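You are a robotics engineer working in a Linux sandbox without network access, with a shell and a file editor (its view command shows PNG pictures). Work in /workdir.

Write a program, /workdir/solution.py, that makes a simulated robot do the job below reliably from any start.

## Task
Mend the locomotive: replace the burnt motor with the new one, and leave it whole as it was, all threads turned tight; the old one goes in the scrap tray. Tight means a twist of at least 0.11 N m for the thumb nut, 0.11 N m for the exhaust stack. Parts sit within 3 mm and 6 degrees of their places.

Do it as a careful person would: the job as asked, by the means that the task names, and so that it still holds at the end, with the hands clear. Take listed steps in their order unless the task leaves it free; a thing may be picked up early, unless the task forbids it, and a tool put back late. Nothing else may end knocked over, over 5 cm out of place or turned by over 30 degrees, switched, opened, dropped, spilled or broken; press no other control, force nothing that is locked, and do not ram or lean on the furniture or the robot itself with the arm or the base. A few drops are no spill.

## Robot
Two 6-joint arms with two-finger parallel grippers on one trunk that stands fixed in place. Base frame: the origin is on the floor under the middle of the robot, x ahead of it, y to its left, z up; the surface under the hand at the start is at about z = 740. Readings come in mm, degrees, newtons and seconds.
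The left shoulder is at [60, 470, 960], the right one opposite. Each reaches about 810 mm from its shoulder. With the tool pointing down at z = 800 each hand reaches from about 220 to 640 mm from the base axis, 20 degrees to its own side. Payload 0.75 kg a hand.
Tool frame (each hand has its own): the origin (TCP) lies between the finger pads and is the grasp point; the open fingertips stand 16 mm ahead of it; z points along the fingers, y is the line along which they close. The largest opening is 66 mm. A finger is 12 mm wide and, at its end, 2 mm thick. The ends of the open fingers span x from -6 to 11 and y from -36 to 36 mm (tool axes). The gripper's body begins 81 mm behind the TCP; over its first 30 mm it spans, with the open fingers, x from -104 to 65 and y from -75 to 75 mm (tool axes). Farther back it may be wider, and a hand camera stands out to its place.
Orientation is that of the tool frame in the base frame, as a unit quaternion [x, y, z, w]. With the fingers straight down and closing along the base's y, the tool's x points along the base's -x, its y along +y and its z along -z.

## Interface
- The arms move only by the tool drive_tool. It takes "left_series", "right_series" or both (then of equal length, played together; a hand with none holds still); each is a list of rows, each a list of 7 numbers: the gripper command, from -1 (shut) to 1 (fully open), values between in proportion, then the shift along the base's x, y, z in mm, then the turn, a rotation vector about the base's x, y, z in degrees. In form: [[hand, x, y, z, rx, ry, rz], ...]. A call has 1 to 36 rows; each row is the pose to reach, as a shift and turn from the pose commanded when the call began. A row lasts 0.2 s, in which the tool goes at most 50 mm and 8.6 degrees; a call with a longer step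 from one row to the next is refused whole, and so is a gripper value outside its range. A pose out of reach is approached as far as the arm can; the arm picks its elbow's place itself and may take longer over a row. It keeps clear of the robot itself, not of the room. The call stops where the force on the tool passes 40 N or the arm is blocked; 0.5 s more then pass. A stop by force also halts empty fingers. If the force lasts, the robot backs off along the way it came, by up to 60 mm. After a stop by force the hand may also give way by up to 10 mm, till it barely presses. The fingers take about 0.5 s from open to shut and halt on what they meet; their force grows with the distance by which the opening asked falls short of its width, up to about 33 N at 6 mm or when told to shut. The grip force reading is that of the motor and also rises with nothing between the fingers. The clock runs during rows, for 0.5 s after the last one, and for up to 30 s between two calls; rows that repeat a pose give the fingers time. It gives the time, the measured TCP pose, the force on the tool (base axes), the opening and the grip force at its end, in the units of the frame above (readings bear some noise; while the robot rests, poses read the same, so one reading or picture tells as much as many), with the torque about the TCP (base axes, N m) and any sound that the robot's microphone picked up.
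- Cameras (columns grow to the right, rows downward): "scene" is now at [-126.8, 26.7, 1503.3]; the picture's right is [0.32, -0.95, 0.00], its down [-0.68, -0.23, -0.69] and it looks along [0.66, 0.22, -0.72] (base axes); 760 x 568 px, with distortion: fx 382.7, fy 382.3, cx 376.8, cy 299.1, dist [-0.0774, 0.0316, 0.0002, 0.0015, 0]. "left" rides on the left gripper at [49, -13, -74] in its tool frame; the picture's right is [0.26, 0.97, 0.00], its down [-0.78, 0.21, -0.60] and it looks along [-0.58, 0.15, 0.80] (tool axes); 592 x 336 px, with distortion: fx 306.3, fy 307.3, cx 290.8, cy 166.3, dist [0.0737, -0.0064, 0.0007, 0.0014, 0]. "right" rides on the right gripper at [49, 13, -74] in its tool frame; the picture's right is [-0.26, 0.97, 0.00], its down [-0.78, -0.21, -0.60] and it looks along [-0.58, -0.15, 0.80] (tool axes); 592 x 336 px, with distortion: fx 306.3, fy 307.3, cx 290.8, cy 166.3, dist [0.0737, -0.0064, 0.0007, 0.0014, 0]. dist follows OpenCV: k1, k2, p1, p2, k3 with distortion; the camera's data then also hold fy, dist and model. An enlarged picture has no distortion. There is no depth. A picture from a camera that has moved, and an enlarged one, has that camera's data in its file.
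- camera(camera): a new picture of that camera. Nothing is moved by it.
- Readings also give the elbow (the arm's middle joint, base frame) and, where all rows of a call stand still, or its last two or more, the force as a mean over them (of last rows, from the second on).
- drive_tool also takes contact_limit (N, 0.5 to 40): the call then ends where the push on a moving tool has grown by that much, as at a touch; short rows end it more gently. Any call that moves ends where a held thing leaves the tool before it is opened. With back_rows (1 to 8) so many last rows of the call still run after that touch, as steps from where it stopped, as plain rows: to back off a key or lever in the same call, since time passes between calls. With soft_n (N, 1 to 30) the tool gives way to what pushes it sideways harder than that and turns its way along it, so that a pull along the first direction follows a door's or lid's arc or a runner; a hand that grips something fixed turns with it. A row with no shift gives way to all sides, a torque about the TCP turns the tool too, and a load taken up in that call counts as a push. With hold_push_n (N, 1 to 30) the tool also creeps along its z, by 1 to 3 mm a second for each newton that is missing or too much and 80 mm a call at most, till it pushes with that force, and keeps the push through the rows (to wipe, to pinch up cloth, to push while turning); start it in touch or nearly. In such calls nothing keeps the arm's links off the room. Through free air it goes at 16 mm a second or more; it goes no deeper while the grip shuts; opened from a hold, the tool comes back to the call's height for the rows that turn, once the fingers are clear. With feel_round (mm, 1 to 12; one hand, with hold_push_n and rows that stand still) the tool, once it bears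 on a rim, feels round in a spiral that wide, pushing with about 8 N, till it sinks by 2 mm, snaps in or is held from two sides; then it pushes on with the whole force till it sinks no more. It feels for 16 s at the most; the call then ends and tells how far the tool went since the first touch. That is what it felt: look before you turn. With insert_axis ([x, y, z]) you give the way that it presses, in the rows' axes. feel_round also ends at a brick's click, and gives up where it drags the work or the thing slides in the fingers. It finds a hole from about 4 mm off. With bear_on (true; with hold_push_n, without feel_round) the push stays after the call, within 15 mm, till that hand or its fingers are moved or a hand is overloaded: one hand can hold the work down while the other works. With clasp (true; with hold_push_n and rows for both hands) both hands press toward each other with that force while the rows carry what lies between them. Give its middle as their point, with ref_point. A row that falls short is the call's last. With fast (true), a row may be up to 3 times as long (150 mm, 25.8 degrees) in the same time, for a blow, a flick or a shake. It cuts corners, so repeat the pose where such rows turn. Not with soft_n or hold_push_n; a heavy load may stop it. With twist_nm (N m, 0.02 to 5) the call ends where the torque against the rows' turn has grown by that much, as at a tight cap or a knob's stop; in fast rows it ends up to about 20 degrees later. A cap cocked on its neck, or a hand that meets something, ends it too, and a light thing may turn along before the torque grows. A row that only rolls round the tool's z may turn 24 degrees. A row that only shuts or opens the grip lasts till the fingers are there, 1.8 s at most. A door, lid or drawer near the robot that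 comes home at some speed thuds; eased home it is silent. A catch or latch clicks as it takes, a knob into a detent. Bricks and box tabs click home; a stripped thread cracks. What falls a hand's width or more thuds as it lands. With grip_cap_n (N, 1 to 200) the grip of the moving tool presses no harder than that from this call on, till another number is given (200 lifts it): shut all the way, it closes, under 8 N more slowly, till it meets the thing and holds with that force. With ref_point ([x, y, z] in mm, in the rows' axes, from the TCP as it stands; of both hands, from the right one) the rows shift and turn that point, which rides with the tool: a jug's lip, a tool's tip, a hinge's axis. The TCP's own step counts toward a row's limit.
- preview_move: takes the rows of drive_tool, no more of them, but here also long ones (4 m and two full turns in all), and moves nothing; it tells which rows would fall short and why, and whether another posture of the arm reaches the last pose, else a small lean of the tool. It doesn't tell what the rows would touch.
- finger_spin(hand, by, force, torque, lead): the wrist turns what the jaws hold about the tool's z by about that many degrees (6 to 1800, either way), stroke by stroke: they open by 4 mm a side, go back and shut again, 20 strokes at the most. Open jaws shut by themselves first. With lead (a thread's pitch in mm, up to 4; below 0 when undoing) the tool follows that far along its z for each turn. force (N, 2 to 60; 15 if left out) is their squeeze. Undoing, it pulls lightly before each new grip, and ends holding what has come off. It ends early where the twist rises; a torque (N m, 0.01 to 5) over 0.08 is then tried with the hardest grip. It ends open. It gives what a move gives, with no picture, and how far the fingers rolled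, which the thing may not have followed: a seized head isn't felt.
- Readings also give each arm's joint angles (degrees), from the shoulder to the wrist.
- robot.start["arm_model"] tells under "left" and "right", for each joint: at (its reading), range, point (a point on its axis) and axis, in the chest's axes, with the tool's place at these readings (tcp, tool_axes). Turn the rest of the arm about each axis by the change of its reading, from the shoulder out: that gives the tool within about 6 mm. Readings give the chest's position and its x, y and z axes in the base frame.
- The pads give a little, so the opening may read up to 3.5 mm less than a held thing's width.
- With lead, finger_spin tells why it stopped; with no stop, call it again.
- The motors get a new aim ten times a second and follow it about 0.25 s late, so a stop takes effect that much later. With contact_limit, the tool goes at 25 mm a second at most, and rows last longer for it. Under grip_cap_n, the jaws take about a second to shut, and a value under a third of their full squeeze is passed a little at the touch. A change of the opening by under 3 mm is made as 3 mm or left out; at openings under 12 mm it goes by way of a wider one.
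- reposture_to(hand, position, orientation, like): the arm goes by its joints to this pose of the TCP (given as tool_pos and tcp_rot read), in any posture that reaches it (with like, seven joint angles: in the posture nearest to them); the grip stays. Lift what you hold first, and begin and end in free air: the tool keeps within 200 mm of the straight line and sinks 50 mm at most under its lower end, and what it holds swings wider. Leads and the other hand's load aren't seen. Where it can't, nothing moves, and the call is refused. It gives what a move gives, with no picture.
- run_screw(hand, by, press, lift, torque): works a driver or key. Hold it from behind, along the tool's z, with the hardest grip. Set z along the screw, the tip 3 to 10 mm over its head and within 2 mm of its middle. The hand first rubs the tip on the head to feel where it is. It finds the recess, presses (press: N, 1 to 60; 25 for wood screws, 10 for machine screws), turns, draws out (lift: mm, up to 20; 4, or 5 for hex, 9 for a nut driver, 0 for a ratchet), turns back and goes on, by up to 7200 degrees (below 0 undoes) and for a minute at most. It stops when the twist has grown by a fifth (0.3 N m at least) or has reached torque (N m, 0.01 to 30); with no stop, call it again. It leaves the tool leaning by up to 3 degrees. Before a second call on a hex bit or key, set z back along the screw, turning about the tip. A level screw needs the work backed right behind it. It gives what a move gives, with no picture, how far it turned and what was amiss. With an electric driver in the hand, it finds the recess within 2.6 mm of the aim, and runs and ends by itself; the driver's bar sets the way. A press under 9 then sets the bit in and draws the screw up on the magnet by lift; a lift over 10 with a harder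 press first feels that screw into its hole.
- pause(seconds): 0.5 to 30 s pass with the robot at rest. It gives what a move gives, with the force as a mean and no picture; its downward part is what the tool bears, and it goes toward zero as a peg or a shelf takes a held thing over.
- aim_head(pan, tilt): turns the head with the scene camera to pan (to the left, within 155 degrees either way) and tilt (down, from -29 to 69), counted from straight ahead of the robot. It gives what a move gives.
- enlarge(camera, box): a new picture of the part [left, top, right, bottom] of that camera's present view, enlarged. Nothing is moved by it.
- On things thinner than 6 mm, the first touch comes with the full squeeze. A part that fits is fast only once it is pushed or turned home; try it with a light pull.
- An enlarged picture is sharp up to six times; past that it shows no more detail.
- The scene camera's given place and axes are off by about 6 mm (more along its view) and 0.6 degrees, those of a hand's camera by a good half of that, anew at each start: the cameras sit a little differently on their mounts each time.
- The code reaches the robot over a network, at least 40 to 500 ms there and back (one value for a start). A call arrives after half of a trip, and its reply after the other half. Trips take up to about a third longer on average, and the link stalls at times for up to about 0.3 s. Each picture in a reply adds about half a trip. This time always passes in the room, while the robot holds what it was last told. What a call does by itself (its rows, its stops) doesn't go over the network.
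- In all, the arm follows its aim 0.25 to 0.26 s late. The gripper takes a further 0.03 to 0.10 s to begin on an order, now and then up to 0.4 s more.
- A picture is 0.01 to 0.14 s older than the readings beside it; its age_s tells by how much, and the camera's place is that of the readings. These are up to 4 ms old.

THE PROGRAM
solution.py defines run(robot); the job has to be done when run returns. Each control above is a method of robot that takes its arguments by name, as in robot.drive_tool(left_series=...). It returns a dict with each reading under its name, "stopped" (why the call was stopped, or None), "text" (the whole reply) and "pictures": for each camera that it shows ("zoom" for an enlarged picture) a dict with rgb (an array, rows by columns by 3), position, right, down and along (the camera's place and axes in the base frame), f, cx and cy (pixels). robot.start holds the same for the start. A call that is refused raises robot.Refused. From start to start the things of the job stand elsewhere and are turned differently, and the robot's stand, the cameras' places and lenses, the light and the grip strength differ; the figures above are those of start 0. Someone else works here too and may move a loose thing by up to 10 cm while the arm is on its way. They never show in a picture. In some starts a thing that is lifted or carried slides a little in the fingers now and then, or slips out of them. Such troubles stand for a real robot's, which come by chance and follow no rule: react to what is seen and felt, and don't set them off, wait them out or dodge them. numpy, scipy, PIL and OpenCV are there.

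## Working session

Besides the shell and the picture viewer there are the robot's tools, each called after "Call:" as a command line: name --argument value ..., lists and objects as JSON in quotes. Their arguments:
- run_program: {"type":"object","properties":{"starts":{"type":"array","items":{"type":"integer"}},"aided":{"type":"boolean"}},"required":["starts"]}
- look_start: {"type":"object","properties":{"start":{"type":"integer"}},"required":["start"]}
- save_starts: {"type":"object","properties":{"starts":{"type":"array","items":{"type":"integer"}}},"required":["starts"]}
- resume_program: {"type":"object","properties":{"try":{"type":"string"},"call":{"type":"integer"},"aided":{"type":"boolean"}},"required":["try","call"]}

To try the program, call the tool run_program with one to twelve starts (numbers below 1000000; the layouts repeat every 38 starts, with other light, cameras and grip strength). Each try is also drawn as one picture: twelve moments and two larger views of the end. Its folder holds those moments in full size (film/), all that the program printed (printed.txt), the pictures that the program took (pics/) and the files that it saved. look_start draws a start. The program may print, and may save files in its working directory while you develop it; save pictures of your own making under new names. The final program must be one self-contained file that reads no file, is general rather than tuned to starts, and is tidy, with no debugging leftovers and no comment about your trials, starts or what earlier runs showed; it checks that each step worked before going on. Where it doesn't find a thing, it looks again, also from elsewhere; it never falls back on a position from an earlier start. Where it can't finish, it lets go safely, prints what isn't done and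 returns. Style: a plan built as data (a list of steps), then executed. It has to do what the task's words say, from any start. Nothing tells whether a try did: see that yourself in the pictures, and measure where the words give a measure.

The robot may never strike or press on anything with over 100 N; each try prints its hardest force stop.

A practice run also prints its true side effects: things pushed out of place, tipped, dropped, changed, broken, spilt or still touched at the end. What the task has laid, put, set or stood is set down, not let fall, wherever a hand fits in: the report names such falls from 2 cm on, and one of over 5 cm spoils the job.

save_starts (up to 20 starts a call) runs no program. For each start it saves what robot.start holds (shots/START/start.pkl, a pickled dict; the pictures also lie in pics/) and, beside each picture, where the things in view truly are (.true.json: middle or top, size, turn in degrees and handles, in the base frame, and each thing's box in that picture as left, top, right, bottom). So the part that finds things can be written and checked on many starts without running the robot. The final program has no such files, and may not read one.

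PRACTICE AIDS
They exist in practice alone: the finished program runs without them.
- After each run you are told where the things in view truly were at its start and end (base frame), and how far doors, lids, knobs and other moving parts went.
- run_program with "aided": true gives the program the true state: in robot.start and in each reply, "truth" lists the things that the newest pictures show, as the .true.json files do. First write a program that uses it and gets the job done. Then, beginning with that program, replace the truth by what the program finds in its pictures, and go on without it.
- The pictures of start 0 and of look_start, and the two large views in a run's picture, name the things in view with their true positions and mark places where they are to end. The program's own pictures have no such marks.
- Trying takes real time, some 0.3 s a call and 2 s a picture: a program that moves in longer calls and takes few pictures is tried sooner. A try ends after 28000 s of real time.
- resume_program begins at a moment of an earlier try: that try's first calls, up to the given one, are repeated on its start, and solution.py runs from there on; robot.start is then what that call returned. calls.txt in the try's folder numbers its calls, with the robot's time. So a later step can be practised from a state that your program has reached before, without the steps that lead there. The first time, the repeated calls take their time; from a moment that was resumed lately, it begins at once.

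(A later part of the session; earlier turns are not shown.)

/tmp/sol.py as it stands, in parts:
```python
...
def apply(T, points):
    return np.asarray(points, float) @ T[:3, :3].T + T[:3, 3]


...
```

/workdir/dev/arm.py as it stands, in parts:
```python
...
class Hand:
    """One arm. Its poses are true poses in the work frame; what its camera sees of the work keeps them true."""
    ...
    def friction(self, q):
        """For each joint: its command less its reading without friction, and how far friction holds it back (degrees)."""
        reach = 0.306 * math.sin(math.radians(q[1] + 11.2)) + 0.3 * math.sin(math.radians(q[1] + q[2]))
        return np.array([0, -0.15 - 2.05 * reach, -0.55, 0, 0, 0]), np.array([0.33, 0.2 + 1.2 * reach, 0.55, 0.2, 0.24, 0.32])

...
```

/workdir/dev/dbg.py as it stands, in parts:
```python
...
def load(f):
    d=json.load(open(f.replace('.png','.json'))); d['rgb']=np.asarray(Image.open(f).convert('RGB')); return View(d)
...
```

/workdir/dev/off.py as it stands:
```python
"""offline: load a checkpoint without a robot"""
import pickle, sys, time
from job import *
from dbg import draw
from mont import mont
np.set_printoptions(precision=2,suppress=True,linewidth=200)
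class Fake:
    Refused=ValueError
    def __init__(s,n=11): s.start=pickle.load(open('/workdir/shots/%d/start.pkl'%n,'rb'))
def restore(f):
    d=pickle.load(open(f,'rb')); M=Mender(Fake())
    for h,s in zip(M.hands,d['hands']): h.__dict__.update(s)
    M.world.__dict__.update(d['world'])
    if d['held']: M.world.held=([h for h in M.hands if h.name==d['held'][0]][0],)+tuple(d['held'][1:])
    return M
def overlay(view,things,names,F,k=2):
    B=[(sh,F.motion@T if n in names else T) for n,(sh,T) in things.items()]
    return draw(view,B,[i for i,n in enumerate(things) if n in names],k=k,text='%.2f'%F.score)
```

```bash
cd /workdir; for s in 0 1 2 4 5 8 9 12 13 16; do echo "=== $s"; grep -A3 -E '^!!|Traceback' runs/043_start$s/out.txt | grep -vE '^   [0-9]|^--|^$' | cut -c1-200 | head -30; grep '== saved' runs/043_start$s/out.txt | tail -1; done
```

```text
=== 0
== saved s14 call 1276 t 1796.9 real 1933
=== 1
!! 560 Trouble with the burnt motor: a pose is past a joint's limit.
  File "/workdir/dev/job.py", line 190, in travel
  File "/workdir/dev/arm.py", line 246, in move
    goal = self.joints_for(T)
!! 773 Trouble with the front nut: the fingers hold nothing.
  File "/workdir/dev/harness.py", line 50, in g
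  File "/workdir/dev/arm.py", line 312, in set_gap
  File "/workdir/dev/harness.py", line 71, in drive
!! 817 Trouble with the front nut: the board is not where it was.
  File "/workdir/dev/job.py", line 447, in screw_on
  File "/workdir/dev/job.py", line 262, in fetch
  File "/workdir/dev/world.py", line 126, in survey
!! 820 Trouble with the front nut: the board is not where it was.
  File "/workdir/dev/job.py", line 508, in perform
  File "/workdir/dev/job.py", line 493, in recover
  File "/workdir/dev/world.py", line 126, in survey
Traceback (most recent call last):
  File "/workdir/dev/harness.py", line 103, in run
    try: f(robot)
         ~^^^^^^^
== saved fail call 820 t 1275.1 real 1167
=== 2
!! 643 Trouble with the new motor: the new motor does not go home.
  File "/workdir/dev/job.py", line 511, in perform
  File "/workdir/dev/job.py", line 435, in put_on
  File "/workdir/dev/job.py", line 315, in seat
!! 749 Trouble with the new motor: the new motor does not go home.
  File "/workdir/dev/job.py", line 511, in perform
  File "/workdir/dev/job.py", line 435, in put_on
  File "/workdir/dev/job.py", line 315, in seat
== saved s14 call 1394 t 1958.3 real 2176
=== 4
!! 1212 Trouble with the cab: the cab is not where it was.
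  File "/workdir/dev/job.py", line 434, in put_on
    self.take(hand, name, start, grasp)
    T = world.sight_loose(hand, hand.view(), name, T)
!! 1258 Trouble with the cab: stopped in row 4 (left hand): the force on the tool passed its limit at 42 N (the readings are from after the stop); the commanded pose is now the measured one.
  File "/workdir/dev/arm.py", line 248, in move
  File "/workdir/dev/arm.py", line 225, in follow
  File "/workdir/dev/harness.py", line 71, in drive
== saved s14 call 1320 t 1869.3 real 1943
=== 5
!! 850 Trouble with the front nut: the fingers hold nothing.
  File "/workdir/dev/harness.py", line 50, in g
  File "/workdir/dev/arm.py", line 312, in set_gap
  File "/workdir/dev/harness.py", line 71, in drive
!! 861 Trouble with the front nut: the front nut is not where it was.
  File "/workdir/dev/job.py", line 447, in screw_on
  File "/workdir/dev/job.py", line 256, in fetch
  File "/workdir/dev/job.py", line 216, in take
!! 1371 Trouble with the front nut: the front nut does not screw home.
  File "/workdir/dev/job.py", line 511, in perform
  File "/workdir/dev/job.py", line 456, in screw_on
Traceback (most recent call last):
  File "/workdir/dev/harness.py", line 103, in run
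    try: f(robot)
         ~^^^^^^^
== saved fail call 1371 t 1995.0 real 1971
=== 8
!! 632 Trouble with the new motor: the new motor does not go home.
  File "/workdir/dev/job.py", line 511, in perform
  File "/workdir/dev/job.py", line 435, in put_on
  File "/workdir/dev/job.py", line 315, in seat
!! 1243 Trouble with the cab: the cab is not where it was.
  File "/workdir/dev/job.py", line 434, in put_on
    self.take(hand, name, start, grasp)
    T = world.sight_loose(hand, hand.view(), name, T)
== saved s14 call 1322 t 1902.0 real 2079
=== 9
!! 622 Trouble with the ballast: the ballast is not where it was.
  File "/workdir/dev/job.py", line 434, in put_on
    self.take(hand, name, start, grasp)
    T = world.sight_loose(hand, hand.view(), name, T)
== saved s14 call 1234 t 1692.0 real 1805
=== 12
!! 865 Trouble with the rear nut: the fingers hold nothing.
  File "/workdir/dev/harness.py", line 50, in g
  File "/workdir/dev/arm.py", line 312, in set_gap
  File "/workdir/dev/harness.py", line 71, in drive
!! 873 Trouble with the rear nut: no hand can move the rear nut.
  File "/workdir/dev/job.py", line 511, in perform
  File "/workdir/dev/job.py", line 447, in screw_on
  File "/workdir/dev/job.py", line 255, in fetch
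!! 876 Trouble with the rear nut: no hand can move the rear nut.
  File "/workdir/dev/job.py", line 511, in perform
  File "/workdir/dev/job.py", line 447, in screw_on
  File "/workdir/dev/job.py", line 255, in fetch
Traceback (most recent call last):
  File "/workdir/dev/harness.py", line 103, in run
    try: f(robot)
         ~^^^^^^^
== saved fail call 876 t 1229.6 real 1254
=== 13
!! 896 Trouble with the rear nut: the fingers hold nothing.
  File "/workdir/dev/harness.py", line 50, in g
  File "/workdir/dev/arm.py", line 312, in set_gap
  File "/workdir/dev/harness.py", line 71, in drive
!! 904 Trouble with the rear nut: no hand can move the rear nut.
  File "/workdir/dev/job.py", line 511, in perform
  File "/workdir/dev/job.py", line 447, in screw_on
  File "/workdir/dev/job.py", line 255, in fetch
!! 907 Trouble with the rear nut: no hand can move the rear nut.
  File "/workdir/dev/job.py", line 511, in perform
  File "/workdir/dev/job.py", line 447, in screw_on
  File "/workdir/dev/job.py", line 255, in fetch
Traceback (most recent call last):
  File "/workdir/dev/harness.py", line 103, in run
    try: f(robot)
         ~^^^^^^^
== saved fail call 907 t 1311.3 real 1329
=== 16
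Traceback (most recent call last):
  File "/workdir/dev/job.py", line 419, in set_aside
    end = self.fetch(name, lambda source: self.planner.transfer(name, source, spots))
  File "/workdir/dev/job.py", line 254, in fetch
== saved fail call 200 t 309.0 real 318
```

```bash
cd /workdir; tail -25 runs/043_start16/out.txt | cut -c1-220; echo; for s in 12 13; do echo "== $s"; grep -B14 -A12 'fingers hold nothing' runs/043_start$s/out.txt | cut -c1-220; done
```

```text
   182 height_over_place/sight stack x [ 0.7 -1.3 -0.4  0.3 -0.1 -0. ] s0.59 n125
   182 height_over_place/sight_loco loco x [ 0.6 -0.2  0.7 -0.3  0.   0.1] s0.45 n109
   182 over place 10.7
   189 sight_held/sight stack x [-0.8 -1.1 -0.7 -0.  -0.6 -0. ] s0.80 n124
   191 press (3,) {} foot [ -93.8 -211.5  753.2] F [-2.9, -3.0, 9.9] | 
   at [ -94.  -209.3  752. ] | true stack [ -93. -209.  768.] y10 t0
== saved s2 call 200 t 309.0 real 318
STEP 3 set_aside bonnet
Traceback (most recent call last):
  File "/workdir/dev/job.py", line 419, in set_aside
    end = self.fetch(name, lambda source: self.planner.transfer(name, source, spots))
  File "/workdir/dev/job.py", line 254, in fetch
    plan = plan_from(self.world.at[name])
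  File "/workdir/dev/job.py", line 419, in <lambda>
    end = self.fetch(name, lambda source: self.planner.transfer(name, source, spots))
                                          ~~~~~~~~~~~~~~~~~~~~~^^^^^^^^^^^^^^^^^^^^^
  File "/workdir/dev/harness.py", line 50, in g
    n0=R.n; r=f(s,*a,**k); post(s,r,n0,*a,**k); return r
              ~^^^^^^^^^^
  File "/workdir/dev/job.py", line 82, in transfer
    tilts = [math.degrees(math.acos(min(1, T[2, 2]))) for T in (source, places[0])]
                                                                        ~~~~~~^^^
IndexError: list index out of range

== saved fail call 200 t 309.0 real 318

== 12
   833 hangs at [ 0.  -0.9 31.1 -0.2  0.3 -0. ]
   835 take_bearings/sight_loco loco x [ 0.1 -0.1  0.1 -0.1 -0.   0. ] s0.71 n279
   835 sight_held/sight rear nut x [-0.   0.1 -0.1 -0.  -0.   0. ] s0.48 n82
   836 g/sight_over_place loco x [-0.1 -0.1 -0.  -0.   0.  -0. ] s0.54 n1879
   836 sight_over_place/sight rear nut x [-0.5 -0.2 -0.4 -0.  -0.  -0. ] s0.26 n13
   836 hangs at [ 1.5  0.6 25.2 -0.1 -0.3  0.1]
   841 ease x5 miss [0.1 0.1 3. ]
   846 plumb x5 miss [ 0.8 -0.9  4.7]
   847 press (4,) {} foot [  1.   17.  844.3] F [10.0, -10.9, 6.1] | 
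   STOP 849 drive_tool stopped in row 6 (left hand): it sank and bears again, or is held from two sides; the commanded pose is now the measured one
   850 press (6,) {'feel_round': 3} foot [  9.4  10.5 834.4] F [8.1, -7.8, 3.3] | the left tool went since the first touch: [7.4, -4.7, -10.9] / stopped in row 6 (left hand): it sank and bears again, or is held from two 
   851 press (4,) {} foot [ 12.3   7.4 833. ] F [8.5, -10.4, 8.1] | 
   852 rolled to -154 gap 17.6 pad [ 15.8  23.2 843.5] tilt [3.1 1.9] M 0.11
   859 take_bearings/sight_loco loco x [ 0.1  0.3  0.  -0.   0.1  0.1] s0.60 n395
!! 865 Trouble with the rear nut: the fingers hold nothing.
  File "/workdir/dev/harness.py", line 50, in g
  File "/workdir/dev/arm.py", line 312, in set_gap
  File "/workdir/dev/harness.py", line 71, in drive
  File "/workdir/dev/arm.py", line 206, in drive

== saved t865 call 865 t 1220.9 real 1237
   873 survey/confirm rear nut x [10.7  3.1  0.  -0.   0.  -0. ] s0.16 n55
   screwing rear nut left lean 1.0 stretch 588
   screwing rear nut left lean 1.0 stretch 588
   screwing rear nut left lean 1.0 stretch 588
   screwing rear nut left lean 1.0 stretch 588
   screwing rear nut left lean 1.0 stretch 588
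== 13
   871 hangs at [-0.1 -0.5 33.9 -0.  -0.1  0.2]
   873 take_bearings/sight_loco loco x [ 0.2  0.4  0.1 -0.   0.1 -0. ] s0.69 n240
   873 sight_held/sight rear nut x [-0.1  0.1 -0.1 -0.  -0.   0. ] s0.46 n78
   874 g/sight_over_place loco x [-0.1 -0.1 -0.  -0.   0.   0. ] s0.51 n2030
   874 sight_over_place/sight rear nut x [0. 0. 0. 0. 0. 0.] s0.00 n0
   874 hangs at [-0.7  0.1 22.4 -0.1 -0.2  0. ]
   875 ease x1 miss [0.1 0.1 1. ]
   879 plumb x4 miss [ 1.8 -1.5  6.4]
   880 press (4,) {} foot [  1.5  16.4 846.1] F [-0.7, 3.3, 4.4] | 
   STOP 882 drive_tool stopped in row 6 (left hand): it sank and bears again, or is held from two sides; the commanded pose is now the measured one
   883 press (6,) {'feel_round': 3} foot [ 11.9   9.9 835.9] F [-1.6, 2.6, 0.4] | the left tool went since the first touch: [7.7, -3.9, -10.6] / stopped in row 6 (left hand): it sank and bears again, or is held from two 
   884 press (4,) {} foot [ 13.5   7.9 835.5] F [4.9, -6.2, 9.4] | 
   885 rolled to -153 gap 17.5 pad [ 16.   23.  844.6] tilt [2.4 1.3] M 0.13
   891 take_bearings/sight_loco loco x [ 0.2  0.7  0.2 -0.3  0.   0.1] s0.58 n382
!! 896 Trouble with the rear nut: the fingers hold nothing.
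  File "/workdir/dev/harness.py", line 50, in g
  File "/workdir/dev/arm.py", line 312, in set_gap
  File "/workdir/dev/harness.py", line 71, in drive
  File "/workdir/dev/arm.py", line 206, in drive

== saved t896 call 896 t 1302.3 real 1312
   904 survey/confirm rear nut x [-0.4  0.7 -0.  -0.  -0.  -0. ] s0.05 n56
   screwing rear nut left lean 1.0 stretch 556
   screwing rear nut left lean 1.0 stretch 556
   screwing rear nut left lean 1.0 stretch 556
   screwing rear nut left lean 1.0 stretch 556
   screwing rear nut left lean 1.0 stretch 556
```

```bash
cd /workdir; for s in 1 5; do echo "== $s"; grep -B14 -A22 'fingers hold nothing' runs/043_start$s/out.txt | cut -c1-220; done
```

```text
== 1
   745 take_bearings/sight_loco loco x [-0.1  0.  -0.1  0.  -0.1 -0. ] s0.70 n302
   745 sight_held/sight front nut x [-0.  -0.1  0.1  0.   0.   0. ] s0.48 n83
   746 g/sight_over_place loco x [-0.1  0.  -0.  -0.  -0.   0. ] s0.52 n1886
   746 sight_over_place/sight front nut x [-0.2 -1.3 -0.2 -0.  -0.  -0. ] s0.51 n14
   746 hangs at [-2.5 -2.2 21.4 -0.1  0.3 -0.3]
   752 ease x6 miss [ 0.4 -1.3  7.6]
   754 plumb x2 miss [ 0.3 -2.1 17.9]
   755 press (4,) {} foot [  0.8 -49.1 844.8] F [8.5, -9.8, 7.0] | 
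   STOP 757 drive_tool stopped in row 6 (left hand): it sank and bears again, or is held from two sides; the commanded pose is now the measured one
   758 press (6,) {'feel_round': 3} foot [  0.3 -57.7 836.6] F [-3.6, 5.5, -0.5] | the left tool went since the first touch: [-0.8, -7.0, -11.8] / stopped in row 6 (left hand): it sank and bears again, or is held from tw
   759 press (4,) {} foot [  2.7 -61.4 830.4] F [6.8, -7.8, 5.4] | 
   STOP 760 drive_tool stopped in row 5 (left hand): the torque grew by the amount asked; the commanded pose is now the measured one
   761 rolled to 107 gap 17.7 pad [-11.  -63.5 839.1] tilt [-1.6 -4.6] M 0.22
   768 take_bearings/sight_loco loco x [-0.8  2.7  0.1 -0.3  0.  -0.4] s0.49 n454
!! 773 Trouble with the front nut: the fingers hold nothing.
  File "/workdir/dev/harness.py", line 50, in g
  File "/workdir/dev/arm.py", line 312, in set_gap
  File "/workdir/dev/harness.py", line 71, in drive
  File "/workdir/dev/arm.py", line 206, in drive

== saved t773 call 773 t 1212.3 real 1092
   781 survey/follow_loco loco x [-0.2  0.7 -0.  -0.  -0.  -0.3] s0.53 n2675
   781 survey/confirm front nut x [ 1.7 -7.   0.   0.   0.   0. ] s0.07 n57
   screwing front nut left lean 2.5 stretch 592
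   screwing front nut left lean 2.5 stretch 592
   screwing front nut left lean 2.5 stretch 592
   screwing front nut left lean 2.5 stretch 592
   screwing front nut left lean 2.5 stretch 592
   screwing front nut left lean 2.5 stretch 592
   screwing front nut left lean 2.5 stretch 592
   screwing front nut left lean 2.5 stretch 592
   screwing front nut left lean 2.5 stretch 592
   screwing front nut left lean 2.5 stretch 592
   screwing front nut left lean 2.5 stretch 592
   screwing front nut left lean 2.5 stretch 592
   screwing front nut left lean 2.5 stretch 592
   screwing front nut left lean 2.5 stretch 592
== 5
   820 hangs at [-1.1  0.8 31.1  0.1 -0.1  0.1]
   822 take_bearings/sight_loco loco x [-0.2 -0.2 -0.1 -0.  -0.1  0. ] s0.65 n548
   822 sight_held/sight front nut x [-0.2 -0.3 -0.3  0.  -0.   0. ] s0.51 n79
   823 g/sight_over_place loco x [-0.1 -0.2  0.  -0.  -0.   0. ] s0.58 n1933
   823 sight_over_place/sight front nut x [ 0.   0.3 -0.  -0.   0.   0. ] s0.65 n49
   823 hangs at [ 0.5 -0.8 20.5  0.1  0.  -0.2]
   824 ease x1 miss [-0.3  0.1  0.6]
   828 plumb x4 miss [0.3 1.3 4.9]
   829 press (4,) {} foot [  0.5 -44.7 844.5] F [-2.1, 0.0, 5.2] | 
   831 press (6,) {'feel_round': 3} foot [ -0.  -37.9 840.3] F [4.2, 2.2, 7.0] | the right tool went since the first touch: [-3.2, 3.7, -4.1]
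   832 press (4,) {} foot [ -0.7 -38.  840.4] F [4.4, 2.4, 6.6] | 
   833 rolled to 158 gap 17.7 pad [-16.4 -43.3 845.2] tilt [ 0.1 -1. ] M 0.10
   839 take_bearings/sight_loco loco x [ 1.3  0.6 -0.  -0.1  0.6  0.2] s0.53 n609
   849 ease x6 miss [-1.6  0.7 -0.7]
!! 850 Trouble with the front nut: the fingers hold nothing.
  File "/workdir/dev/harness.py", line 50, in g
  File "/workdir/dev/arm.py", line 312, in set_gap
  File "/workdir/dev/harness.py", line 71, in drive
  File "/workdir/dev/arm.py", line 206, in drive

== saved t850 call 850 t 1229.4 real 1111
   858 survey/follow_loco loco x [-0.3  0.9  0.  -0.  -0.   0. ] s0.50 n2549
   858 survey/confirm front nut x [ 0.  -0.2  0.   0.  -0.   0. ] s0.06 n57
   screwing front nut right lean 1.0 stretch 511
   screwing front nut right lean 1.0 stretch 511
   861 sight_loose/sight front nut x [0. 0. 0. 0. 0. 0.] s0.00 n18
!! 861 Trouble with the front nut: the front nut is not where it was.
  File "/workdir/dev/job.py", line 447, in screw_on
  File "/workdir/dev/job.py", line 256, in fetch
  File "/workdir/dev/job.py", line 216, in take
    raise Trouble(f"the {name} is not where it was")

== saved t861 call 861 t 1247.6 real 1128
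   screwing front nut right lean 1.0 stretch 511
   screwing front nut right lean 1.0 stretch 511
   screwing front nut right lean 1.0 stretch 511
   screwing front nut right lean 1.0 stretch 511
```

```bash
cd /workdir; for s in 0 1 2 4 5 8 9 12 13; do echo "== $s"; awk '/^STEP/{p=($2>=8)} p' runs/043_start$s/out.txt | grep -E '^STEP|ease x.*miss|plumb|press|!!' | grep -vE 'press \(3' | awk '/^STEP/{print; next} /plumb/{print prev " |" $0; next} /press/{sub(/\/ stopped.*/,""); print; next} /!!/{print} {prev=$0}' | cut -c1-170; done
```

```text
== 0
STEP 8 put_on new motor
   656 ease x6 miss [ 0.8 -0.3 -0.9] |   662 plumb x6 miss [ 0.  -0.   0.2]
   663 press (4,) {} foot [  0.2 -14.3 779.9] F [-1.8, 0.3, 6.3] | 
STEP 9 put_on ballast
   702 ease x6 miss [-0.3  0.1 -1. ] |   710 plumb x8 miss [ 0.5 -0.2  0.7]
   711 press (4,) {} foot [  1.4 -15.1 822.5] F [1.5, 0.1, 8.8] | 
STEP 10 screw_on front nut
   755 ease x6 miss [ 0.2  0.1 -0. ] |   759 plumb x4 miss [ 0.2 -0.9  4.3]
   760 press (4,) {} foot [  0.4 -47.2 843.7] F [5.9, -6.5, 5.3] | 
   763 press (6,) {'feel_round': 3} foot [ -1.5 -45.8 837. ] F [-3.6, 3.6, -1.2] | the left tool went since the first touch: [-2.9, 3.0, -6.7] 
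   764 press (4,) {} foot [ -0.8 -46.5 836.8] F [2.8, -2.8, 6.8] | 
STEP 11 screw_on rear nut
   922 ease x6 miss [ 0.1  0.3 -0.4] |   926 plumb x4 miss [-0.2 -0.5 -0.1]
   927 press (4,) {} foot [  0.3  17.4 838.8] F [-2.7, 1.8, 6.6] | 
STEP 12 put_on bonnet
   1072 ease x6 miss [-0.  -0.2 -0.6] |   1077 plumb x5 miss [-0.3 -0.9  0.6]
   1078 press (4,) {} foot [ -0.2 -29.2 795.2] F [1.2, -1.6, 7.2] | 
STEP 13 screw_on stack
   1119 ease x6 miss [ 0.5 -0.7  4.1] |   1124 plumb x5 miss [-0.5 -0.2  1.7]
   1125 press (4,) {} foot [  0.3 -86.7 860.8] F [7.6, -12.0, 7.1] | 
STEP 14 put_on cab
   1261 ease x4 miss [0.2 0.1 2. ] |   1266 plumb x5 miss [-0.7 -0.4  0.5]
   1267 press (4,) {} foot [ -0.2  71.9 794.9] F [-3.7, 1.8, 6.2] | 
== 1
STEP 8 put_on new motor
   645 ease x6 miss [-0.2  0.3  0.2] |   651 plumb x6 miss [-0.4  0.5 -1.1]
   652 press (4,) {} foot [ -0.1 -13.8 778.9] F [7.0, -7.3, 7.9] | 
STEP 9 put_on ballast
   690 ease x3 miss [-0.1  0.  -2.7] |   697 plumb x7 miss [-0.5  0.2 -0.6]
   698 press (4,) {} foot [ -0.4 -13.8 824. ] F [-1.7, 1.4, 5.1] | 
STEP 10 screw_on front nut
   752 ease x6 miss [ 0.4 -1.3  7.6] |   754 plumb x2 miss [ 0.3 -2.1 17.9]
   755 press (4,) {} foot [  0.8 -49.1 844.8] F [8.5, -9.8, 7.0] | 
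   758 press (6,) {'feel_round': 3} foot [  0.3 -57.7 836.6] F [-3.6, 5.5, -0.5] | the left tool went since the first touch: [-0.8, -7.0, -11.8] 
   759 press (4,) {} foot [  2.7 -61.4 830.4] F [6.8, -7.8, 5.4] | 
!! 773 Trouble with the front nut: the fingers hold nothing.
!! 817 Trouble with the front nut: the board is not where it was.
!! 820 Trouble with the front nut: the board is not where it was.
== 2
STEP 8 put_on new motor
   589 ease x6 miss [-0.6  0.6 -2.4] |   592 plumb x3 miss [ 1.5 -2.6 12.1]
   593 press (4,) {} foot [  2.1 -17.7 791.6] F [-0.2, -2.8, 5.1] | 
   596 press (6,) {'feel_round': 3} foot [  4.1 -20.9 787. ] F [-5.5, 9.4, -0.6] | the left tool went since the first touch: [0.3, -2.0, -5.2] 
   597 press (4,) {} foot [  5.8 -23.3 786.1] F [1.9, -2.4, 7.1] | 
   589 ease x6 miss [-0.6  0.6 -2.4] |   600 plumb x2 miss [0.1 0.  0.8]
   612 ease x6 miss [ 1.2 -0.6  1.6] |   614 plumb x2 miss [ 2.2 -3.3 21. ]
   615 press (4,) {} foot [  2.  -17.1 801. ] F [4.8, -6.2, 6.3] | 
   617 press (6,) {'feel_round': 3} foot [  3.  -25.6 796.1] F [-1.4, 5.8, 7.8] | the left tool went since the first touch: [-1.5, -5.0, -3.7]
   618 press (4,) {} foot [  3.  -25.4 796. ] F [0.6, 4.7, 7.0] | 
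   612 ease x6 miss [ 1.2 -0.6  1.6] |   621 plumb x2 miss [-0.3  0.7 -2.6]
   633 ease x6 miss [-0.1 -1.8  3.2] |   635 plumb x2 miss [-0.  -1.6 22.2]
   636 press (4,) {} foot [  0.  -15.9 802.2] F [-0.6, -0.9, 6.1] | 
   639 press (6,) {'feel_round': 3} foot [  6.2 -23.6 793.7] F [0.4, -0.7, 0.3] | the left tool went since the first touch: [4.9, -3.3, -7.7] 
   640 press (4,) {} foot [  7.  -26.  793.7] F [-4.3, 5.4, 7.4] | 
   633 ease x6 miss [-0.1 -1.8  3.2] |   643 plumb x2 miss [-1.7  0.7 -5.5]
!! 643 Trouble with the new motor: the new motor does not go home.
   694 ease x6 miss [-1.1 -0.9  2.3] |   699 plumb x5 miss [ 0.1 -3.7 12.6]
   700 press (4,) {} foot [  0.7 -18.3 792.3] F [4.7, -9.9, 5.8] | 
   703 press (6,) {'feel_round': 3} foot [  3.5 -19.  784.8] F [-4.7, 5.6, 0.9] | the left tool went since the first touch: [-0.3, 0.5, -8.4] 
   704 press (4,) {} foot [  3.8 -19.7 784.5] F [-1.6, 3.5, 9.0] | 
   694 ease x6 miss [-1.1 -0.9  2.3] |   707 plumb x2 miss [-0.3  0.9 -0.7]
   719 ease x6 miss [-0.3 -0.3 -0.1] |   721 plumb x2 miss [ 2.  -2.4 18.1]
   722 press (4,) {} foot [  2.3 -17.1 798. ] F [2.6, -5.4, 6.5] | 
   724 press (6,) {'feel_round': 3} foot [  7.1 -24.3 793.7] F [-0.8, 1.4, 9.6] | the left tool went since the first touch: [0.8, -3.0, -0.1]
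   725 press (4,) {} foot [  7.  -24.3 793.8] F [-0.2, 0.6, 5.9] | 
   719 ease x6 miss [-0.3 -0.3 -0.1] |   728 plumb x2 miss [ 0.5 -0.5  1.2]
   740 ease x6 miss [2.4 0.4 0.8] |   742 plumb x2 miss [ 4.7 -2.1 19.3]
   743 press (4,) {} foot [  4.6 -16.1 799.3] F [6.0, -4.9, 5.7] | 
   745 press (6,) {'feel_round': 3} foot [  8.7 -22.5 793.7] F [-6.8, 9.6, 8.2] | the left tool went since the first touch: [1.3, -2.1, -0.1]
   746 press (4,) {} foot [  8.6 -22.2 793.7] F [-2.3, 4.8, 6.7] | 
   740 ease x6 miss [2.4 0.4 0.8] |   749 plumb x2 miss [-0.4  1.2 -2. ]
!! 749 Trouble with the new motor: the new motor does not go home.
   792 ease x1 miss [-0.1 -0.2  0.8] |   798 plumb x6 miss [-0.1  0.1 -0.1]
   799 press (4,) {} foot [  1.  -12.6 778.9] F [-2.4, -3.0, 7.3] | 
STEP 9 put_on ballast
   838 ease x4 miss [0.3 0.1 0.3] |   846 plumb x8 miss [-0.4 -0.2 -0.9]
   847 press (4,) {} foot [  1.1 -13.1 823.5] F [-1.5, -1.6, 7.3] | 
STEP 10 screw_on front nut
   882 ease x2 miss [-0.1 -0.1 -0.9] |   886 plumb x4 miss [-0.  -0.2 -1.7]
   887 press (4,) {} foot [ -0.  -46.2 837.8] F [2.3, 3.1, 6.5] | 
STEP 11 screw_on rear nut
   1037 ease x3 miss [-0.  -0.1 -1.3] |   1040 plumb x3 miss [-0.5  0.4  0.7]
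   1041 press (4,) {} foot [  0.5  18.2 838.1] F [-0.2, 1.0, 7.3] | 
STEP 12 put_on bonnet
   1198 ease x6 miss [ 0.1 -0.5  2.9] |   1204 plumb x6 miss [0.2 0.3 0.4]
   1205 press (4,) {} foot [  0.8 -27.7 793.8] F [-2.9, -2.6, 8.0] | 
STEP 13 screw_on stack
   1241 ease x1 miss [-0.1  0.1 -0.7] |   1245 plumb x4 miss [-0.2  0.  -0.7]
   1246 press (4,) {} foot [  0.5 -86.  858.4] F [-0.8, -1.0, 6.1] | 
STEP 14 put_on cab
   1379 ease x6 miss [ 0.4 -0.1  2.2] |   1384 plumb x5 miss [-0.1  0.7  2.1]
   1385 press (4,) {} foot [  2.3  73.5 793.2] F [0.9, 2.4, 9.6] | 
== 4
STEP 8 put_on new motor
   651 ease x6 miss [-0.7 -2.   1.2] |   657 plumb x6 miss [-0.1 -1.3  3.9]
   658 press (4,) {} foot [ -1.  -14.1 779.9] F [1.0, -1.2, 2.7] | 
STEP 9 put_on ballast
   699 ease x6 miss [0.1 0.5 1.4] |   707 plumb x8 miss [0.1 0.4 1. ]
   708 press (4,) {} foot [  0.4 -13.2 823.1] F [0.6, 0.7, 5.2] | 
STEP 10 screw_on front nut
   750 ease x2 miss [-0.1  0.2 -1.2] |   753 plumb x3 miss [ 0.3 -0.1  0.4]
   754 press (4,) {} foot [  0.1 -45.5 837.6] F [-0.8, -0.1, 7.6] | 
STEP 11 screw_on rear nut
   900 ease x5 miss [-0.  -0.1 -0.5] |   904 plumb x4 miss [-0.4 -0.1 -0.5]
   905 press (4,) {} foot [ -0.5  18.3 838. ] F [6.6, 8.5, 8.4] | 
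STEP 12 put_on bonnet
   1060 ease x6 miss [-1.1 -1.3 -2.6] |   1065 plumb x5 miss [-0.7  0.2  0.1]
   1066 press (4,) {} foot [ -0.5 -27.7 794.8] F [-4.9, -4.1, 7.0] | 
STEP 13 screw_on stack
   1108 ease x5 miss [ 0.   0.3 -1.1] |   1111 plumb x3 miss [-0.1  0.2  0. ]
   1112 press (4,) {} foot [ -0.2 -85.8 857.7] F [1.1, 2.1, 7.4] | 
STEP 14 put_on cab
!! 1212 Trouble with the cab: the cab is not where it was.
!! 1258 Trouble with the cab: stopped in row 4 (left hand): the force on the tool passed its limit at 42 N (the readings are from after the stop); the commanded pose is n
   1305 ease x6 miss [-0.6 -0.2  2.4] |   1310 plumb x5 miss [-0.4  0.1  0.8]
   1311 press (4,) {} foot [ -0.2  72.4 795.6] F [1.2, -6.3, 5.1] | stops so far: 1, the hardest at 42 N
== 5
STEP 8 put_on new motor
   720 ease x6 miss [-0.1 -0.2  1.9] |   726 plumb x6 miss [1.1 0.3 3.6]
   727 press (4,) {} foot [  0.9 -13.6 783.5] F [1.1, 1.0, 5.5] | 
   729 press (6,) {'feel_round': 3} foot [  1.8 -14.2 779.1] F [4.7, -8.8, 6.7] | the left tool went since the first touch: [0.0, 0.7, -4.6]
   730 press (4,) {} foot [  1.7 -14.  779.1] F [2.2, -4.0, 6.0] | 
STEP 9 put_on ballast
   779 ease x6 miss [-1.1  0.7 -0.2] |   783 plumb x4 miss [-0.5  2.1 18.8]
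   784 press (4,) {} foot [ -0.6 -12.  843.9] F [-1.8, 1.0, 2.9] | 
   787 press (6,) {'feel_round': 3} foot [ -0.6 -15.7 823.3] F [3.5, 5.5, 4.5] | the right tool went since the first touch: [-1.3, -4.4, -20.5] 
   788 press (4,) {} foot [  0.1 -14.6 823.4] F [1.1, 1.3, 5.8] | 
STEP 10 screw_on front nut
   824 ease x1 miss [-0.3  0.1  0.6] |   828 plumb x4 miss [0.3 1.3 4.9]
   829 press (4,) {} foot [  0.5 -44.7 844.5] F [-2.1, 0.0, 5.2] | 
   831 press (6,) {'feel_round': 3} foot [ -0.  -37.9 840.3] F [4.2, 2.2, 7.0] | the right tool went since the first touch: [-3.2, 3.7, -4.1]
   832 press (4,) {} foot [ -0.7 -38.  840.4] F [4.4, 2.4, 6.6] | 
!! 850 Trouble with the front nut: the fingers hold nothing.
!! 861 Trouble with the front nut: the front nut is not where it was.
   927 ease x6 miss [-0.7  0.5 -2.3] |   930 plumb x3 miss [-0.2  1.   2.2]
   931 press (4,) {} foot [ -0.1 -45.1 841.7] F [0.7, 2.8, 4.5] | 
   933 press (6,) {'feel_round': 3} foot [  4.1 -41.3 839.3] F [-0.2, -0.5, 6.6] | the right tool went since the first touch: [1.5, 1.0, -2.4]
   934 press (4,) {} foot [  4.  -41.9 839.4] F [-0.8, -0.8, 6.0] | 
   1353 ease x4 miss [ 0.9 -0.2  0.3] |   1357 plumb x2 miss [-1.  -0.3 -0.7]
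!! 1371 Trouble with the front nut: the front nut does not screw home.
== 8
STEP 8 put_on new motor
   578 ease x5 miss [ 0.2 -0.2 -1. ] |   583 plumb x5 miss [ 1.3 -2.3  7. ]
   584 press (4,) {} foot [  2.2 -18.1 786. ] F [5.3, -6.7, 5.7] | 
   586 press (6,) {'feel_round': 3} foot [  3.2 -21.2 785.1] F [3.8, 2.0, 9.0] | the left tool went since the first touch: [-1.0, -1.6, 0.0]
   587 press (4,) {} foot [  3.1 -21.2 785.2] F [4.2, -2.2, 6.0] | 
   578 ease x5 miss [ 0.2 -0.2 -1. ] |   590 plumb x2 miss [-0.4 -0.6  1. ]
   600 ease x4 miss [-0.2  0.2 -1. ] |   603 plumb x3 miss [ 2.1 -3.2 13.7]
   604 press (4,) {} foot [  2.2 -17.2 793.6] F [0.8, -3.6, 5.3] | 
   607 press (6,) {'feel_round': 3} foot [  2.3 -15.6 784.2] F [0.1, -0.6, 0.1] | the left tool went since the first touch: [-1.1, 3.2, -8.9] 
   608 press (4,) {} foot [  4.7 -20.6 784.6] F [-2.3, 2.5, 7.4] | 
   600 ease x4 miss [-0.2  0.2 -1. ] |   611 plumb x2 miss [ 1.6 -0.4  2.1]
   623 ease x6 miss [-0.6 -1.   0.8] |   625 plumb x2 miss [ 1.5 -3.7 19.7]
   626 press (4,) {} foot [  1.5 -17.6 799.8] F [5.6, -10.0, 6.1] | 
   628 press (6,) {'feel_round': 3} foot [  6.6 -21.8 793.9] F [10.3, -9.8, 3.9] | the left tool went since the first touch: [2.0, 0.5, -4.0]
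   629 press (4,) {} foot [  6.6 -21.3 793.8] F [8.9, -5.7, 6.6] | 
   623 ease x6 miss [-0.6 -1.   0.8] |   632 plumb x2 miss [-1.2  1.1 -4.9]
!! 632 Trouble with the new motor: the new motor does not go home.
   680 ease x5 miss [-0.1 -0.2  0.5] |   686 plumb x6 miss [ 0.4 -2.1  4.7]
   687 press (4,) {} foot [  0.2 -16.1 784.5] F [3.8, -4.1, 6.7] | 
   689 press (6,) {'feel_round': 3} foot [  0.4 -15.9 779.4] F [-4.1, 8.6, 6.2] | the left tool went since the first touch: [0.2, 0.2, -0.3]
   690 press (4,) {} foot [  0.6 -16.3 779.5] F [4.1, -1.4, 6.1] | 
STEP 9 put_on ballast
   727 ease x5 miss [-0.2  0.  -1.6] |   734 plumb x7 miss [0.3 0.2 0.3]
   735 press (4,) {} foot [  0.3 -13.2 823.8] F [0.6, 0.3, 6.7] | 
STEP 10 screw_on front nut
   771 ease x2 miss [-0.1 -0.1 -0.6] |   775 plumb x4 miss [0.  0.1 0.5]
   776 press (4,) {} foot [ -0.2 -45.5 838.1] F [-0.1, 0.2, 6.3] | 
STEP 11 screw_on rear nut
   932 ease x6 miss [-0.3  0.3 -2.2] |   935 plumb x3 miss [-0.6  0.6 -1.3]
   936 press (4,) {} foot [ -0.5  18.6 838.2] F [0.8, 3.2, 5.6] | 
STEP 12 put_on bonnet
   1090 ease x5 miss [-0.2 -0.1  1.4] |   1096 plumb x6 miss [-0.5  0.4  0.2]
   1097 press (4,) {} foot [ -0.3 -27.8 795. ] F [-1.3, -1.7, 7.1] | 
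STEP 13 screw_on stack
   1140 ease x6 miss [ 0.2  0.8 -2.3] |   1143 plumb x3 miss [0.  0.5 0.2]
   1144 press (4,) {} foot [  0.  -85.5 858.7] F [1.7, 1.9, 7.7] | 
STEP 14 put_on cab
!! 1243 Trouble with the cab: the cab is not where it was.
   1307 ease x6 miss [0.2 0.5 1.4] |   1312 plumb x5 miss [ 1.3 -0.1  1.2]
   1313 press (4,) {} foot [  2.   72.5 793.5] F [1.8, 2.6, 7.2] | 
== 9
STEP 8 put_on new motor
   602 ease x6 miss [-0.3  0.3 -1.9] |   607 plumb x5 miss [-0.1 -0.7  0.4]
   608 press (4,) {} foot [  0.6 -15.5 780.4] F [-3.7, 4.8, 8.7] | 
STEP 9 put_on ballast
!! 622 Trouble with the ballast: the ballast is not where it was.
   659 ease x6 miss [-0.1  0.2 -1.9] |   666 plumb x7 miss [-0.2 -0.3 -0.6]
   667 press (4,) {} foot [  0.5 -13.3 823.8] F [3.0, 3.9, 6.4] | 
STEP 10 screw_on front nut
   707 ease x1 miss [ 0.1  0.3 -0.3] |   711 plumb x4 miss [-0.1 -0.2  0.5]
   712 press (4,) {} foot [ -0.6 -45.7 837.3] F [0.9, 2.2, 7.1] | 
STEP 11 screw_on rear nut
   874 ease x4 miss [ 0.1  0.  -0.7] |   878 plumb x4 miss [-1.1 -0.7 -0.4]
   879 press (4,) {} foot [ -1.2  17.3 839.2] F [0.9, -2.6, 5.8] | 
STEP 12 put_on bonnet
   1039 ease x6 miss [0.7 0.4 2.9] |   1045 plumb x6 miss [-0.1  0.4  2.5]
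   1046 press (4,) {} foot [  0.6 -27.  793.7] F [0.2, 2.1, 8.0] | 
STEP 13 screw_on stack
   1090 ease x6 miss [-0.6 -0.6 -2.5] |   1093 plumb x3 miss [0.1 0.3 0.3]
   1094 press (4,) {} foot [ -0.4 -85.9 858.3] F [-0.5, -1.6, 8.8] | 
STEP 14 put_on cab
   1220 ease x2 miss [-0.3  0.1 -1.5] |   1224 plumb x4 miss [-0.9 -0.7  1. ]
   1225 press (4,) {} foot [ -0.5  71.5 794.5] F [-1.5, 0.5, 6.0] | 
== 12
STEP 8 put_on new motor
   591 ease x6 miss [-2.1  1.8 -3.1] |   596 plumb x5 miss [ 0.3 -0.4  1.3]
   597 press (4,) {} foot [  0.5 -14.8 780.1] F [3.1, -3.9, 6.5] | 
STEP 9 put_on ballast
   638 ease x6 miss [ 0.  -0.3 -1.7] |   645 plumb x7 miss [-0.4 -0.7 -0.8]
   646 press (4,) {} foot [  0.9 -13.1 823.6] F [0.5, -0.3, 5.9] | 
STEP 10 screw_on front nut
   684 ease x6 miss [-0.5 -0.  -3.5] |   687 plumb x3 miss [ 0.1 -0.  -0.1]
   688 press (4,) {} foot [  0.5 -46.1 837.3] F [5.7, 4.9, 7.7] | 
STEP 11 screw_on rear nut
   841 ease x5 miss [0.1 0.1 3. ] |   846 plumb x5 miss [ 0.8 -0.9  4.7]
   847 press (4,) {} foot [  1.   17.  844.3] F [10.0, -10.9, 6.1] | 
   850 press (6,) {'feel_round': 3} foot [  9.4  10.5 834.4] F [8.1, -7.8, 3.3] | the left tool went since the first touch: [7.4, -4.7, -10.9] 
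   851 press (4,) {} foot [ 12.3   7.4 833. ] F [8.5, -10.4, 8.1] | 
!! 865 Trouble with the rear nut: the fingers hold nothing.
!! 873 Trouble with the rear nut: no hand can move the rear nut.
!! 876 Trouble with the rear nut: no hand can move the rear nut.
== 13
STEP 8 put_on new motor
   605 ease x6 miss [-0.8  1.  -3.8] |   610 plumb x5 miss [-0.9  0.8 -0.9]
   611 press (4,) {} foot [  0.  -14.  778.8] F [-8.7, 9.1, 6.1] | 
STEP 9 put_on ballast
   652 ease x5 miss [-0.1 -0.2  1. ] |   660 plumb x8 miss [-0.1  0.1 -0.1]
   661 press (4,) {} foot [  0.3 -14.5 823.5] F [1.5, -1.0, 8.5] | 
STEP 10 screw_on front nut
   697 ease x2 miss [-0.2  0.1 -1.9] |   700 plumb x3 miss [-0.6  0.1 -0.2]
   701 press (4,) {} foot [ -0.7 -46.  839.1] F [7.3, -9.2, 7.8] | 
STEP 11 screw_on rear nut
   875 ease x1 miss [0.1 0.1 1. ] |   879 plumb x4 miss [ 1.8 -1.5  6.4]
   880 press (4,) {} foot [  1.5  16.4 846.1] F [-0.7, 3.3, 4.4] | 
   883 press (6,) {'feel_round': 3} foot [ 11.9   9.9 835.9] F [-1.6, 2.6, 0.4] | the left tool went since the first touch: [7.7, -3.9, -10.6] 
   884 press (4,) {} foot [ 13.5   7.9 835.5] F [4.9, -6.2, 9.4] | 
!! 896 Trouble with the rear nut: the fingers hold nothing.
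!! 904 Trouble with the rear nut: no hand can move the rear nut.
!! 907 Trouble with the rear nut: no hand can move the rear nut.
```

```bash
cd /workdir; cat dev/trace.py; cat > dev/trace2.py <<'EOF'
import sys,pickle,numpy as np
sys.path.insert(0,'/workdir/dev')
from job import *
np.set_printoptions(precision=2,suppress=True,linewidth=220,sign=' ',floatmode='fixed')
D=pickle.load(open('/workdir/runs/%s/drv.pkl'%sys.argv[1],'rb'))
for d in D:
    if int(sys.argv[2])<=d['n']<=int(sys.argv[3]):
        g=d['goal']; miss=apply(d['T'],g[1])-g[0] if g else None
        play=Hand.friction(None,d['q1'])[1]
        exp=d['slack']-(1-CREEP)*np.clip(d['slack'],-play,play)
        print(d['n'],d['by'][:6],len(d['rows']),'cmd',d['rows'][-1][:3].round(1),'s0',d['s0'][:5],'exp',exp[:5],'went',(d['q1']-d['q0'])[:5],'miss',None if miss is None else miss.round(1))
print('play',play,'q',d['q1'])
EOF
for a in "043_start13 870 880" "043_start12 833 847" "043_start1 741 755"; do echo == $a; python dev/trace2.py $a; done
```

```text
import sys,glob,pickle
from off import *
run,a,b=sys.argv[1],int(sys.argv[2]),int(sys.argv[3])
run=glob.glob('/workdir/runs/'+run)[0]
ch={n:Chain(Fake().start,n) for n in ('left','right')}
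def felt(d):
    c=ch[d['hand']]; T,J=c.forward(d['q1']); lever=J[:3]+np.radians(np.cross(J[3:].T,T[:3,:3]@c.wrist)).T
    return -.48*(np.degrees(lever[:,:3]).T@d['F']/1000-(0,.3,.12))
np.set_printoptions(precision=1)
for d in pickle.load(open(run+'/drv.pkl','rb')):
    if a<=d['n']<=b:
        T=d['T']
        print(d['n'],d['by'],'g%.0f'%d['gap'],len(d['rows']),d['rows'][-1][:3],'pad',apply(T,PAD),'tilt',np.degrees(np.arcsin(T[:2,2])),'J3 %.0f J6 %.0f'%(d['q1'][2],d['q1'][5]),'s',d['s1'][:3],'felt',felt(d),'rest',d['rest'][3:5],'' if d['goal'] is None else 'miss %s'%(apply(T,d['goal'][1])-d['goal'][0]))
== 043_start13 870 880
872 move 1 cmd [ -2.70   4.50 -32.20] s0 [ 0.25 -0.82 -0.35  0.20 -0.04] exp [ 0.00  0.53  1.32  0.12 -1.80] went [ 0.04  0.07  1.82 -0.03 -2.04] miss None
875 steer 2 cmd [ 4.10  3.00 -5.30] s0 [ 0.13  0.84  0.48  0.20 -0.13] exp [-0.08  0.46  0.21  0.09 -0.64] went [-0.06  0.39  0.14 -0.02 -0.50] miss [ 0.10  0.10  1.00]
876 steer 1 cmd [-0.80 -0.90 -3.10] s0 [-0.32  0.82  0.48  0.12 -0.13] exp [-0.01  0.18  0.27  0.05 -0.46] went [-0.00  0.25  0.21  0.01 -0.39] miss [ 0.10  0.10 -0.30]
877 steer 1 cmd [-0.40 -0.50 -2.80] s0 [-0.19  0.82  0.48  0.11 -0.13] exp [-0.01  0.17  0.24  0.05 -0.41] went [-0.01  0.09  0.23 -0.01 -0.39] miss [ 0.30  0.10  0.80]
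878 steer 2 cmd [-1.50 -1.30 -4.00] s0 [-0.12  0.82  0.48  0.12 -0.13] exp [ 0.00  0.19  0.42  0.05 -0.62] went [-0.00  0.01  0.07 -0.01 -0.15] miss [ 0.50 -0.00  3.60]
879 steer 2 cmd [-1.90 -1.30 -6.70] s0 [ 0.10  0.82  0.48  0.12 -0.13] exp [ 0.02  0.29  0.76  0.05 -1.06] went [ 0.01 -0.09  0.23  0.01 -0.76] miss [ 1.80 -1.50  6.40]
880 g 6 cmd [ 0.00  0.00  0.00] s0 [ 0.32  0.82  0.48  0.11 -0.13] exp [ 0.01  0.03  0.06  0.04 -0.06] went [ 0.02 -0.01 -0.03  0.01  0.06] miss None
play [ 0.33  0.85  0.55  0.20  0.24  0.32] q [ -7.91 -17.29 107.56   1.53  88.53  -7.35]
== 043_start12 833 847
834 move 1 cmd [ 0.20  0.70 -9.20] s0 [-0.32 -0.86  0.48  0.12 -0.13] exp [-0.01 -0.42  2.56 -0.32 -2.16] went [-0.02 -0.64  2.26 -0.39 -1.87] miss None
837 steer 3 cmd [-5.60 -4.40 -8.20] s0 [-0.21 -0.86  0.48 -0.12 -0.13] exp [ 0.17 -0.17  1.89 -0.05 -1.72] went [ 0.26  0.05  1.95  0.03 -1.68] miss [-1.40 -0.10 -2.60]
838 steer 3 cmd [ 6.40  4.10 -4.90] s0 [ 0.32 -0.86  0.48 -0.05  0.11] exp [-0.11 -0.02  0.07 -0.02 -0.28] went [-0.09 -0.04  0.13 -0.01 -0.24] miss [-0.40  0.20 -2.90]
839 steer 1 cmd [ 0.30 -0.20 -1.60] s0 [-0.32 -0.37  0.42 -0.04 -0.13] exp [-0.01 -0.01  0.05 -0.02 -0.14] went [-0.05 -0.02  0.02  0.02 -0.26] miss [ 0.50 -0.30 -2.80]
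840 steer 2 cmd [-4.30 -4.80  3.30] s0 [-0.27 -0.18  0.38 -0.06 -0.13] exp [ 0.03  0.01 -0.56 -0.02  0.74] went [ 0.02 -0.04 -0.99 -0.06  1.01] miss [ 0.70 -0.40  2.80]
841 steer 2 cmd [-0.90  0.60  5.00] s0 [ 0.32  0.27 -0.48  0.00 -0.13] exp [ 0.03 -0.01 -0.07  0.00  0.26] went [ 0.01 -0.01 -0.02  0.02  0.20] miss [ 0.10  0.10  3.00]
842 steer 1 cmd [-1.10  1.10 -1.20] s0 [ 0.32 -0.18 -0.48 -0.01  0.13] exp [ 0.02 -0.04  0.62 -0.00 -0.62] went [ 0.02 -0.01  0.30  0.01 -0.29] miss [-0.10 -0.10  1.40]
843 steer 2 cmd [ 1.90  1.50 -4.90] s0 [ 0.31 -0.86  0.48 -0.02 -0.13] exp [ 0.00 -0.03  0.89 -0.01 -0.92] went [ 0.01  0.00  1.32 -0.03 -1.08] miss [-0.80  0.90 -2.60]
844 steer 1 cmd [ 1.20  0.10 -3.70] s0 [ 0.07 -0.83  0.48  0.01 -0.13] exp [-0.00 -0.02  0.11  0.01 -0.42] went [-0.01 -0.02  0.11  0.02 -0.37] miss [-0.20  0.10 -0.10]
845 steer 1 cmd [ 0.20  0.10 -3.90] s0 [-0.02 -0.50  0.48 -0.01 -0.13] exp [-0.00 -0.02  0.58 -0.00 -0.66] went [ 0.01  0.01  0.10 -0.03 -0.48] miss [ 0.70 -1.00  2.20]
846 steer 1 cmd [ 0.40  1.20 -3.10] s0 [-0.06 -0.42  0.48  0.02 -0.13] exp [-0.01 -0.03  1.04  0.01 -0.80] went [-0.03 -0.45  0.96  0.08 -0.80] miss [ 0.80 -0.90  4.70]
847 g 6 cmd [ 0.00  0.00  0.00] s0 [-0.13 -0.86  0.48 -0.06 -0.13] exp [-0.01 -0.03  0.06 -0.02 -0.06] went [ 0.00 -0.49  0.96 -0.04 -0.86] miss None
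play [ 0.33  0.89  0.55  0.20  0.24  0.32] q [ -8.13 -14.63 104.81   1.60  89.05  -9.21]
== 043_start1 741 755
741 move 1 cmd [  8.20   6.00 -13.20] s0 [ 0.32 -0.87  0.48 -0.07 -0.13] exp [-0.44  0.24 -0.41  0.10  0.18] went [-0.66  0.13 -0.72  0.00  0.44] miss None
744 move 1 cmd [-7.80 -6.10 -2.00] s0 [-0.32  0.89 -0.48  0.16  0.13] exp [ 0.28  0.36 -0.28  0.13  0.18] went [ 0.42  0.93 -1.42  0.33  0.98] miss None
747 steer 3 cmd [ 8.50  5.80 -4.30] s0 [ 0.32  0.87 -0.48  0.20  0.13] exp [-0.36  0.49 -0.13  0.11 -0.08] went [-0.59  1.17 -1.95 -0.02  0.71] miss [ 3.60  0.20  2.50]
748 steer 3 cmd [-7.80 -5.20  2.70] s0 [-0.32  0.87  0.48  0.12 -0.13] exp [ 0.26  0.01  0.73  0.04 -0.14] went [ 0.43  0.23  1.20  0.06 -0.63] miss [-1.50 -1.00 -6.10]
749 steer 3 cmd [ 6.60  5.40 -0.70] s0 [ 0.32  0.87  0.48  0.03  0.13] exp [-0.18  0.04  0.07  0.02  0.03] went [-0.33 -0.03  0.11  0.13 -0.04] miss [ 0.70  1.00 -6.50]
750 steer 3 cmd [-5.00 -6.40  7.60] s0 [-0.32  0.87  0.43 -0.08  0.11] exp [ 0.13  1.91 -4.31 -0.04  3.26] went [ 0.14  0.41 -4.13 -0.02  2.94] miss [ 0.90 -1.60 10.90]
751 steer 1 cmd [-1.50  1.60 -1.80] s0 [ 0.32  0.87 -0.48 -0.08  0.13] exp [ 0.01 -0.26  3.34 -0.03 -2.03] went [ 0.04  0.22  2.92 -0.00 -1.92] miss [-1.20  0.60 -6.60]
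752 steer 2 cmd [ 6.20  3.30 -0.20] s0 [ 0.29 -0.87  0.48 -0.08 -0.13] exp [-0.04  0.01 -1.26 -0.03  0.84] went [-0.00 -0.61 -1.51 -0.00  1.02] miss [ 0.40 -1.30  7.60]
753 steer 1 cmd [-0.70  1.50  3.00] s0 [-0.32  0.87 -0.48 -0.07  0.13] exp [-0.04 -0.01  0.61 -0.03 -0.22] went [-0.15  0.38  1.17  0.00 -0.53] miss [-0.10  1.70 -6.90]
754 steer 3 cmd [-4.50 -6.70 -5.10] s0 [-0.32 -0.60  0.48 -0.08  0.13] exp [ 0.11  0.03 -0.76 -0.03  0.32] went [ 0.21 -0.35 -1.00 -0.01  0.23] miss [ 0.30 -2.10  5.20]
755 g 6 cmd [ 0.00  0.00  0.00] s0 [ 0.32  0.87 -0.48 -0.07  0.13] exp [ 0.01  0.03 -0.06 -0.03  0.06] went [ 0.01 -0.28  2.97  0.03 -2.86] miss None
play [ 0.33  0.91  0.55  0.20  0.24  0.32] q [ -6.70 -13.58 104.17   3.81  90.63  -1.01]
```

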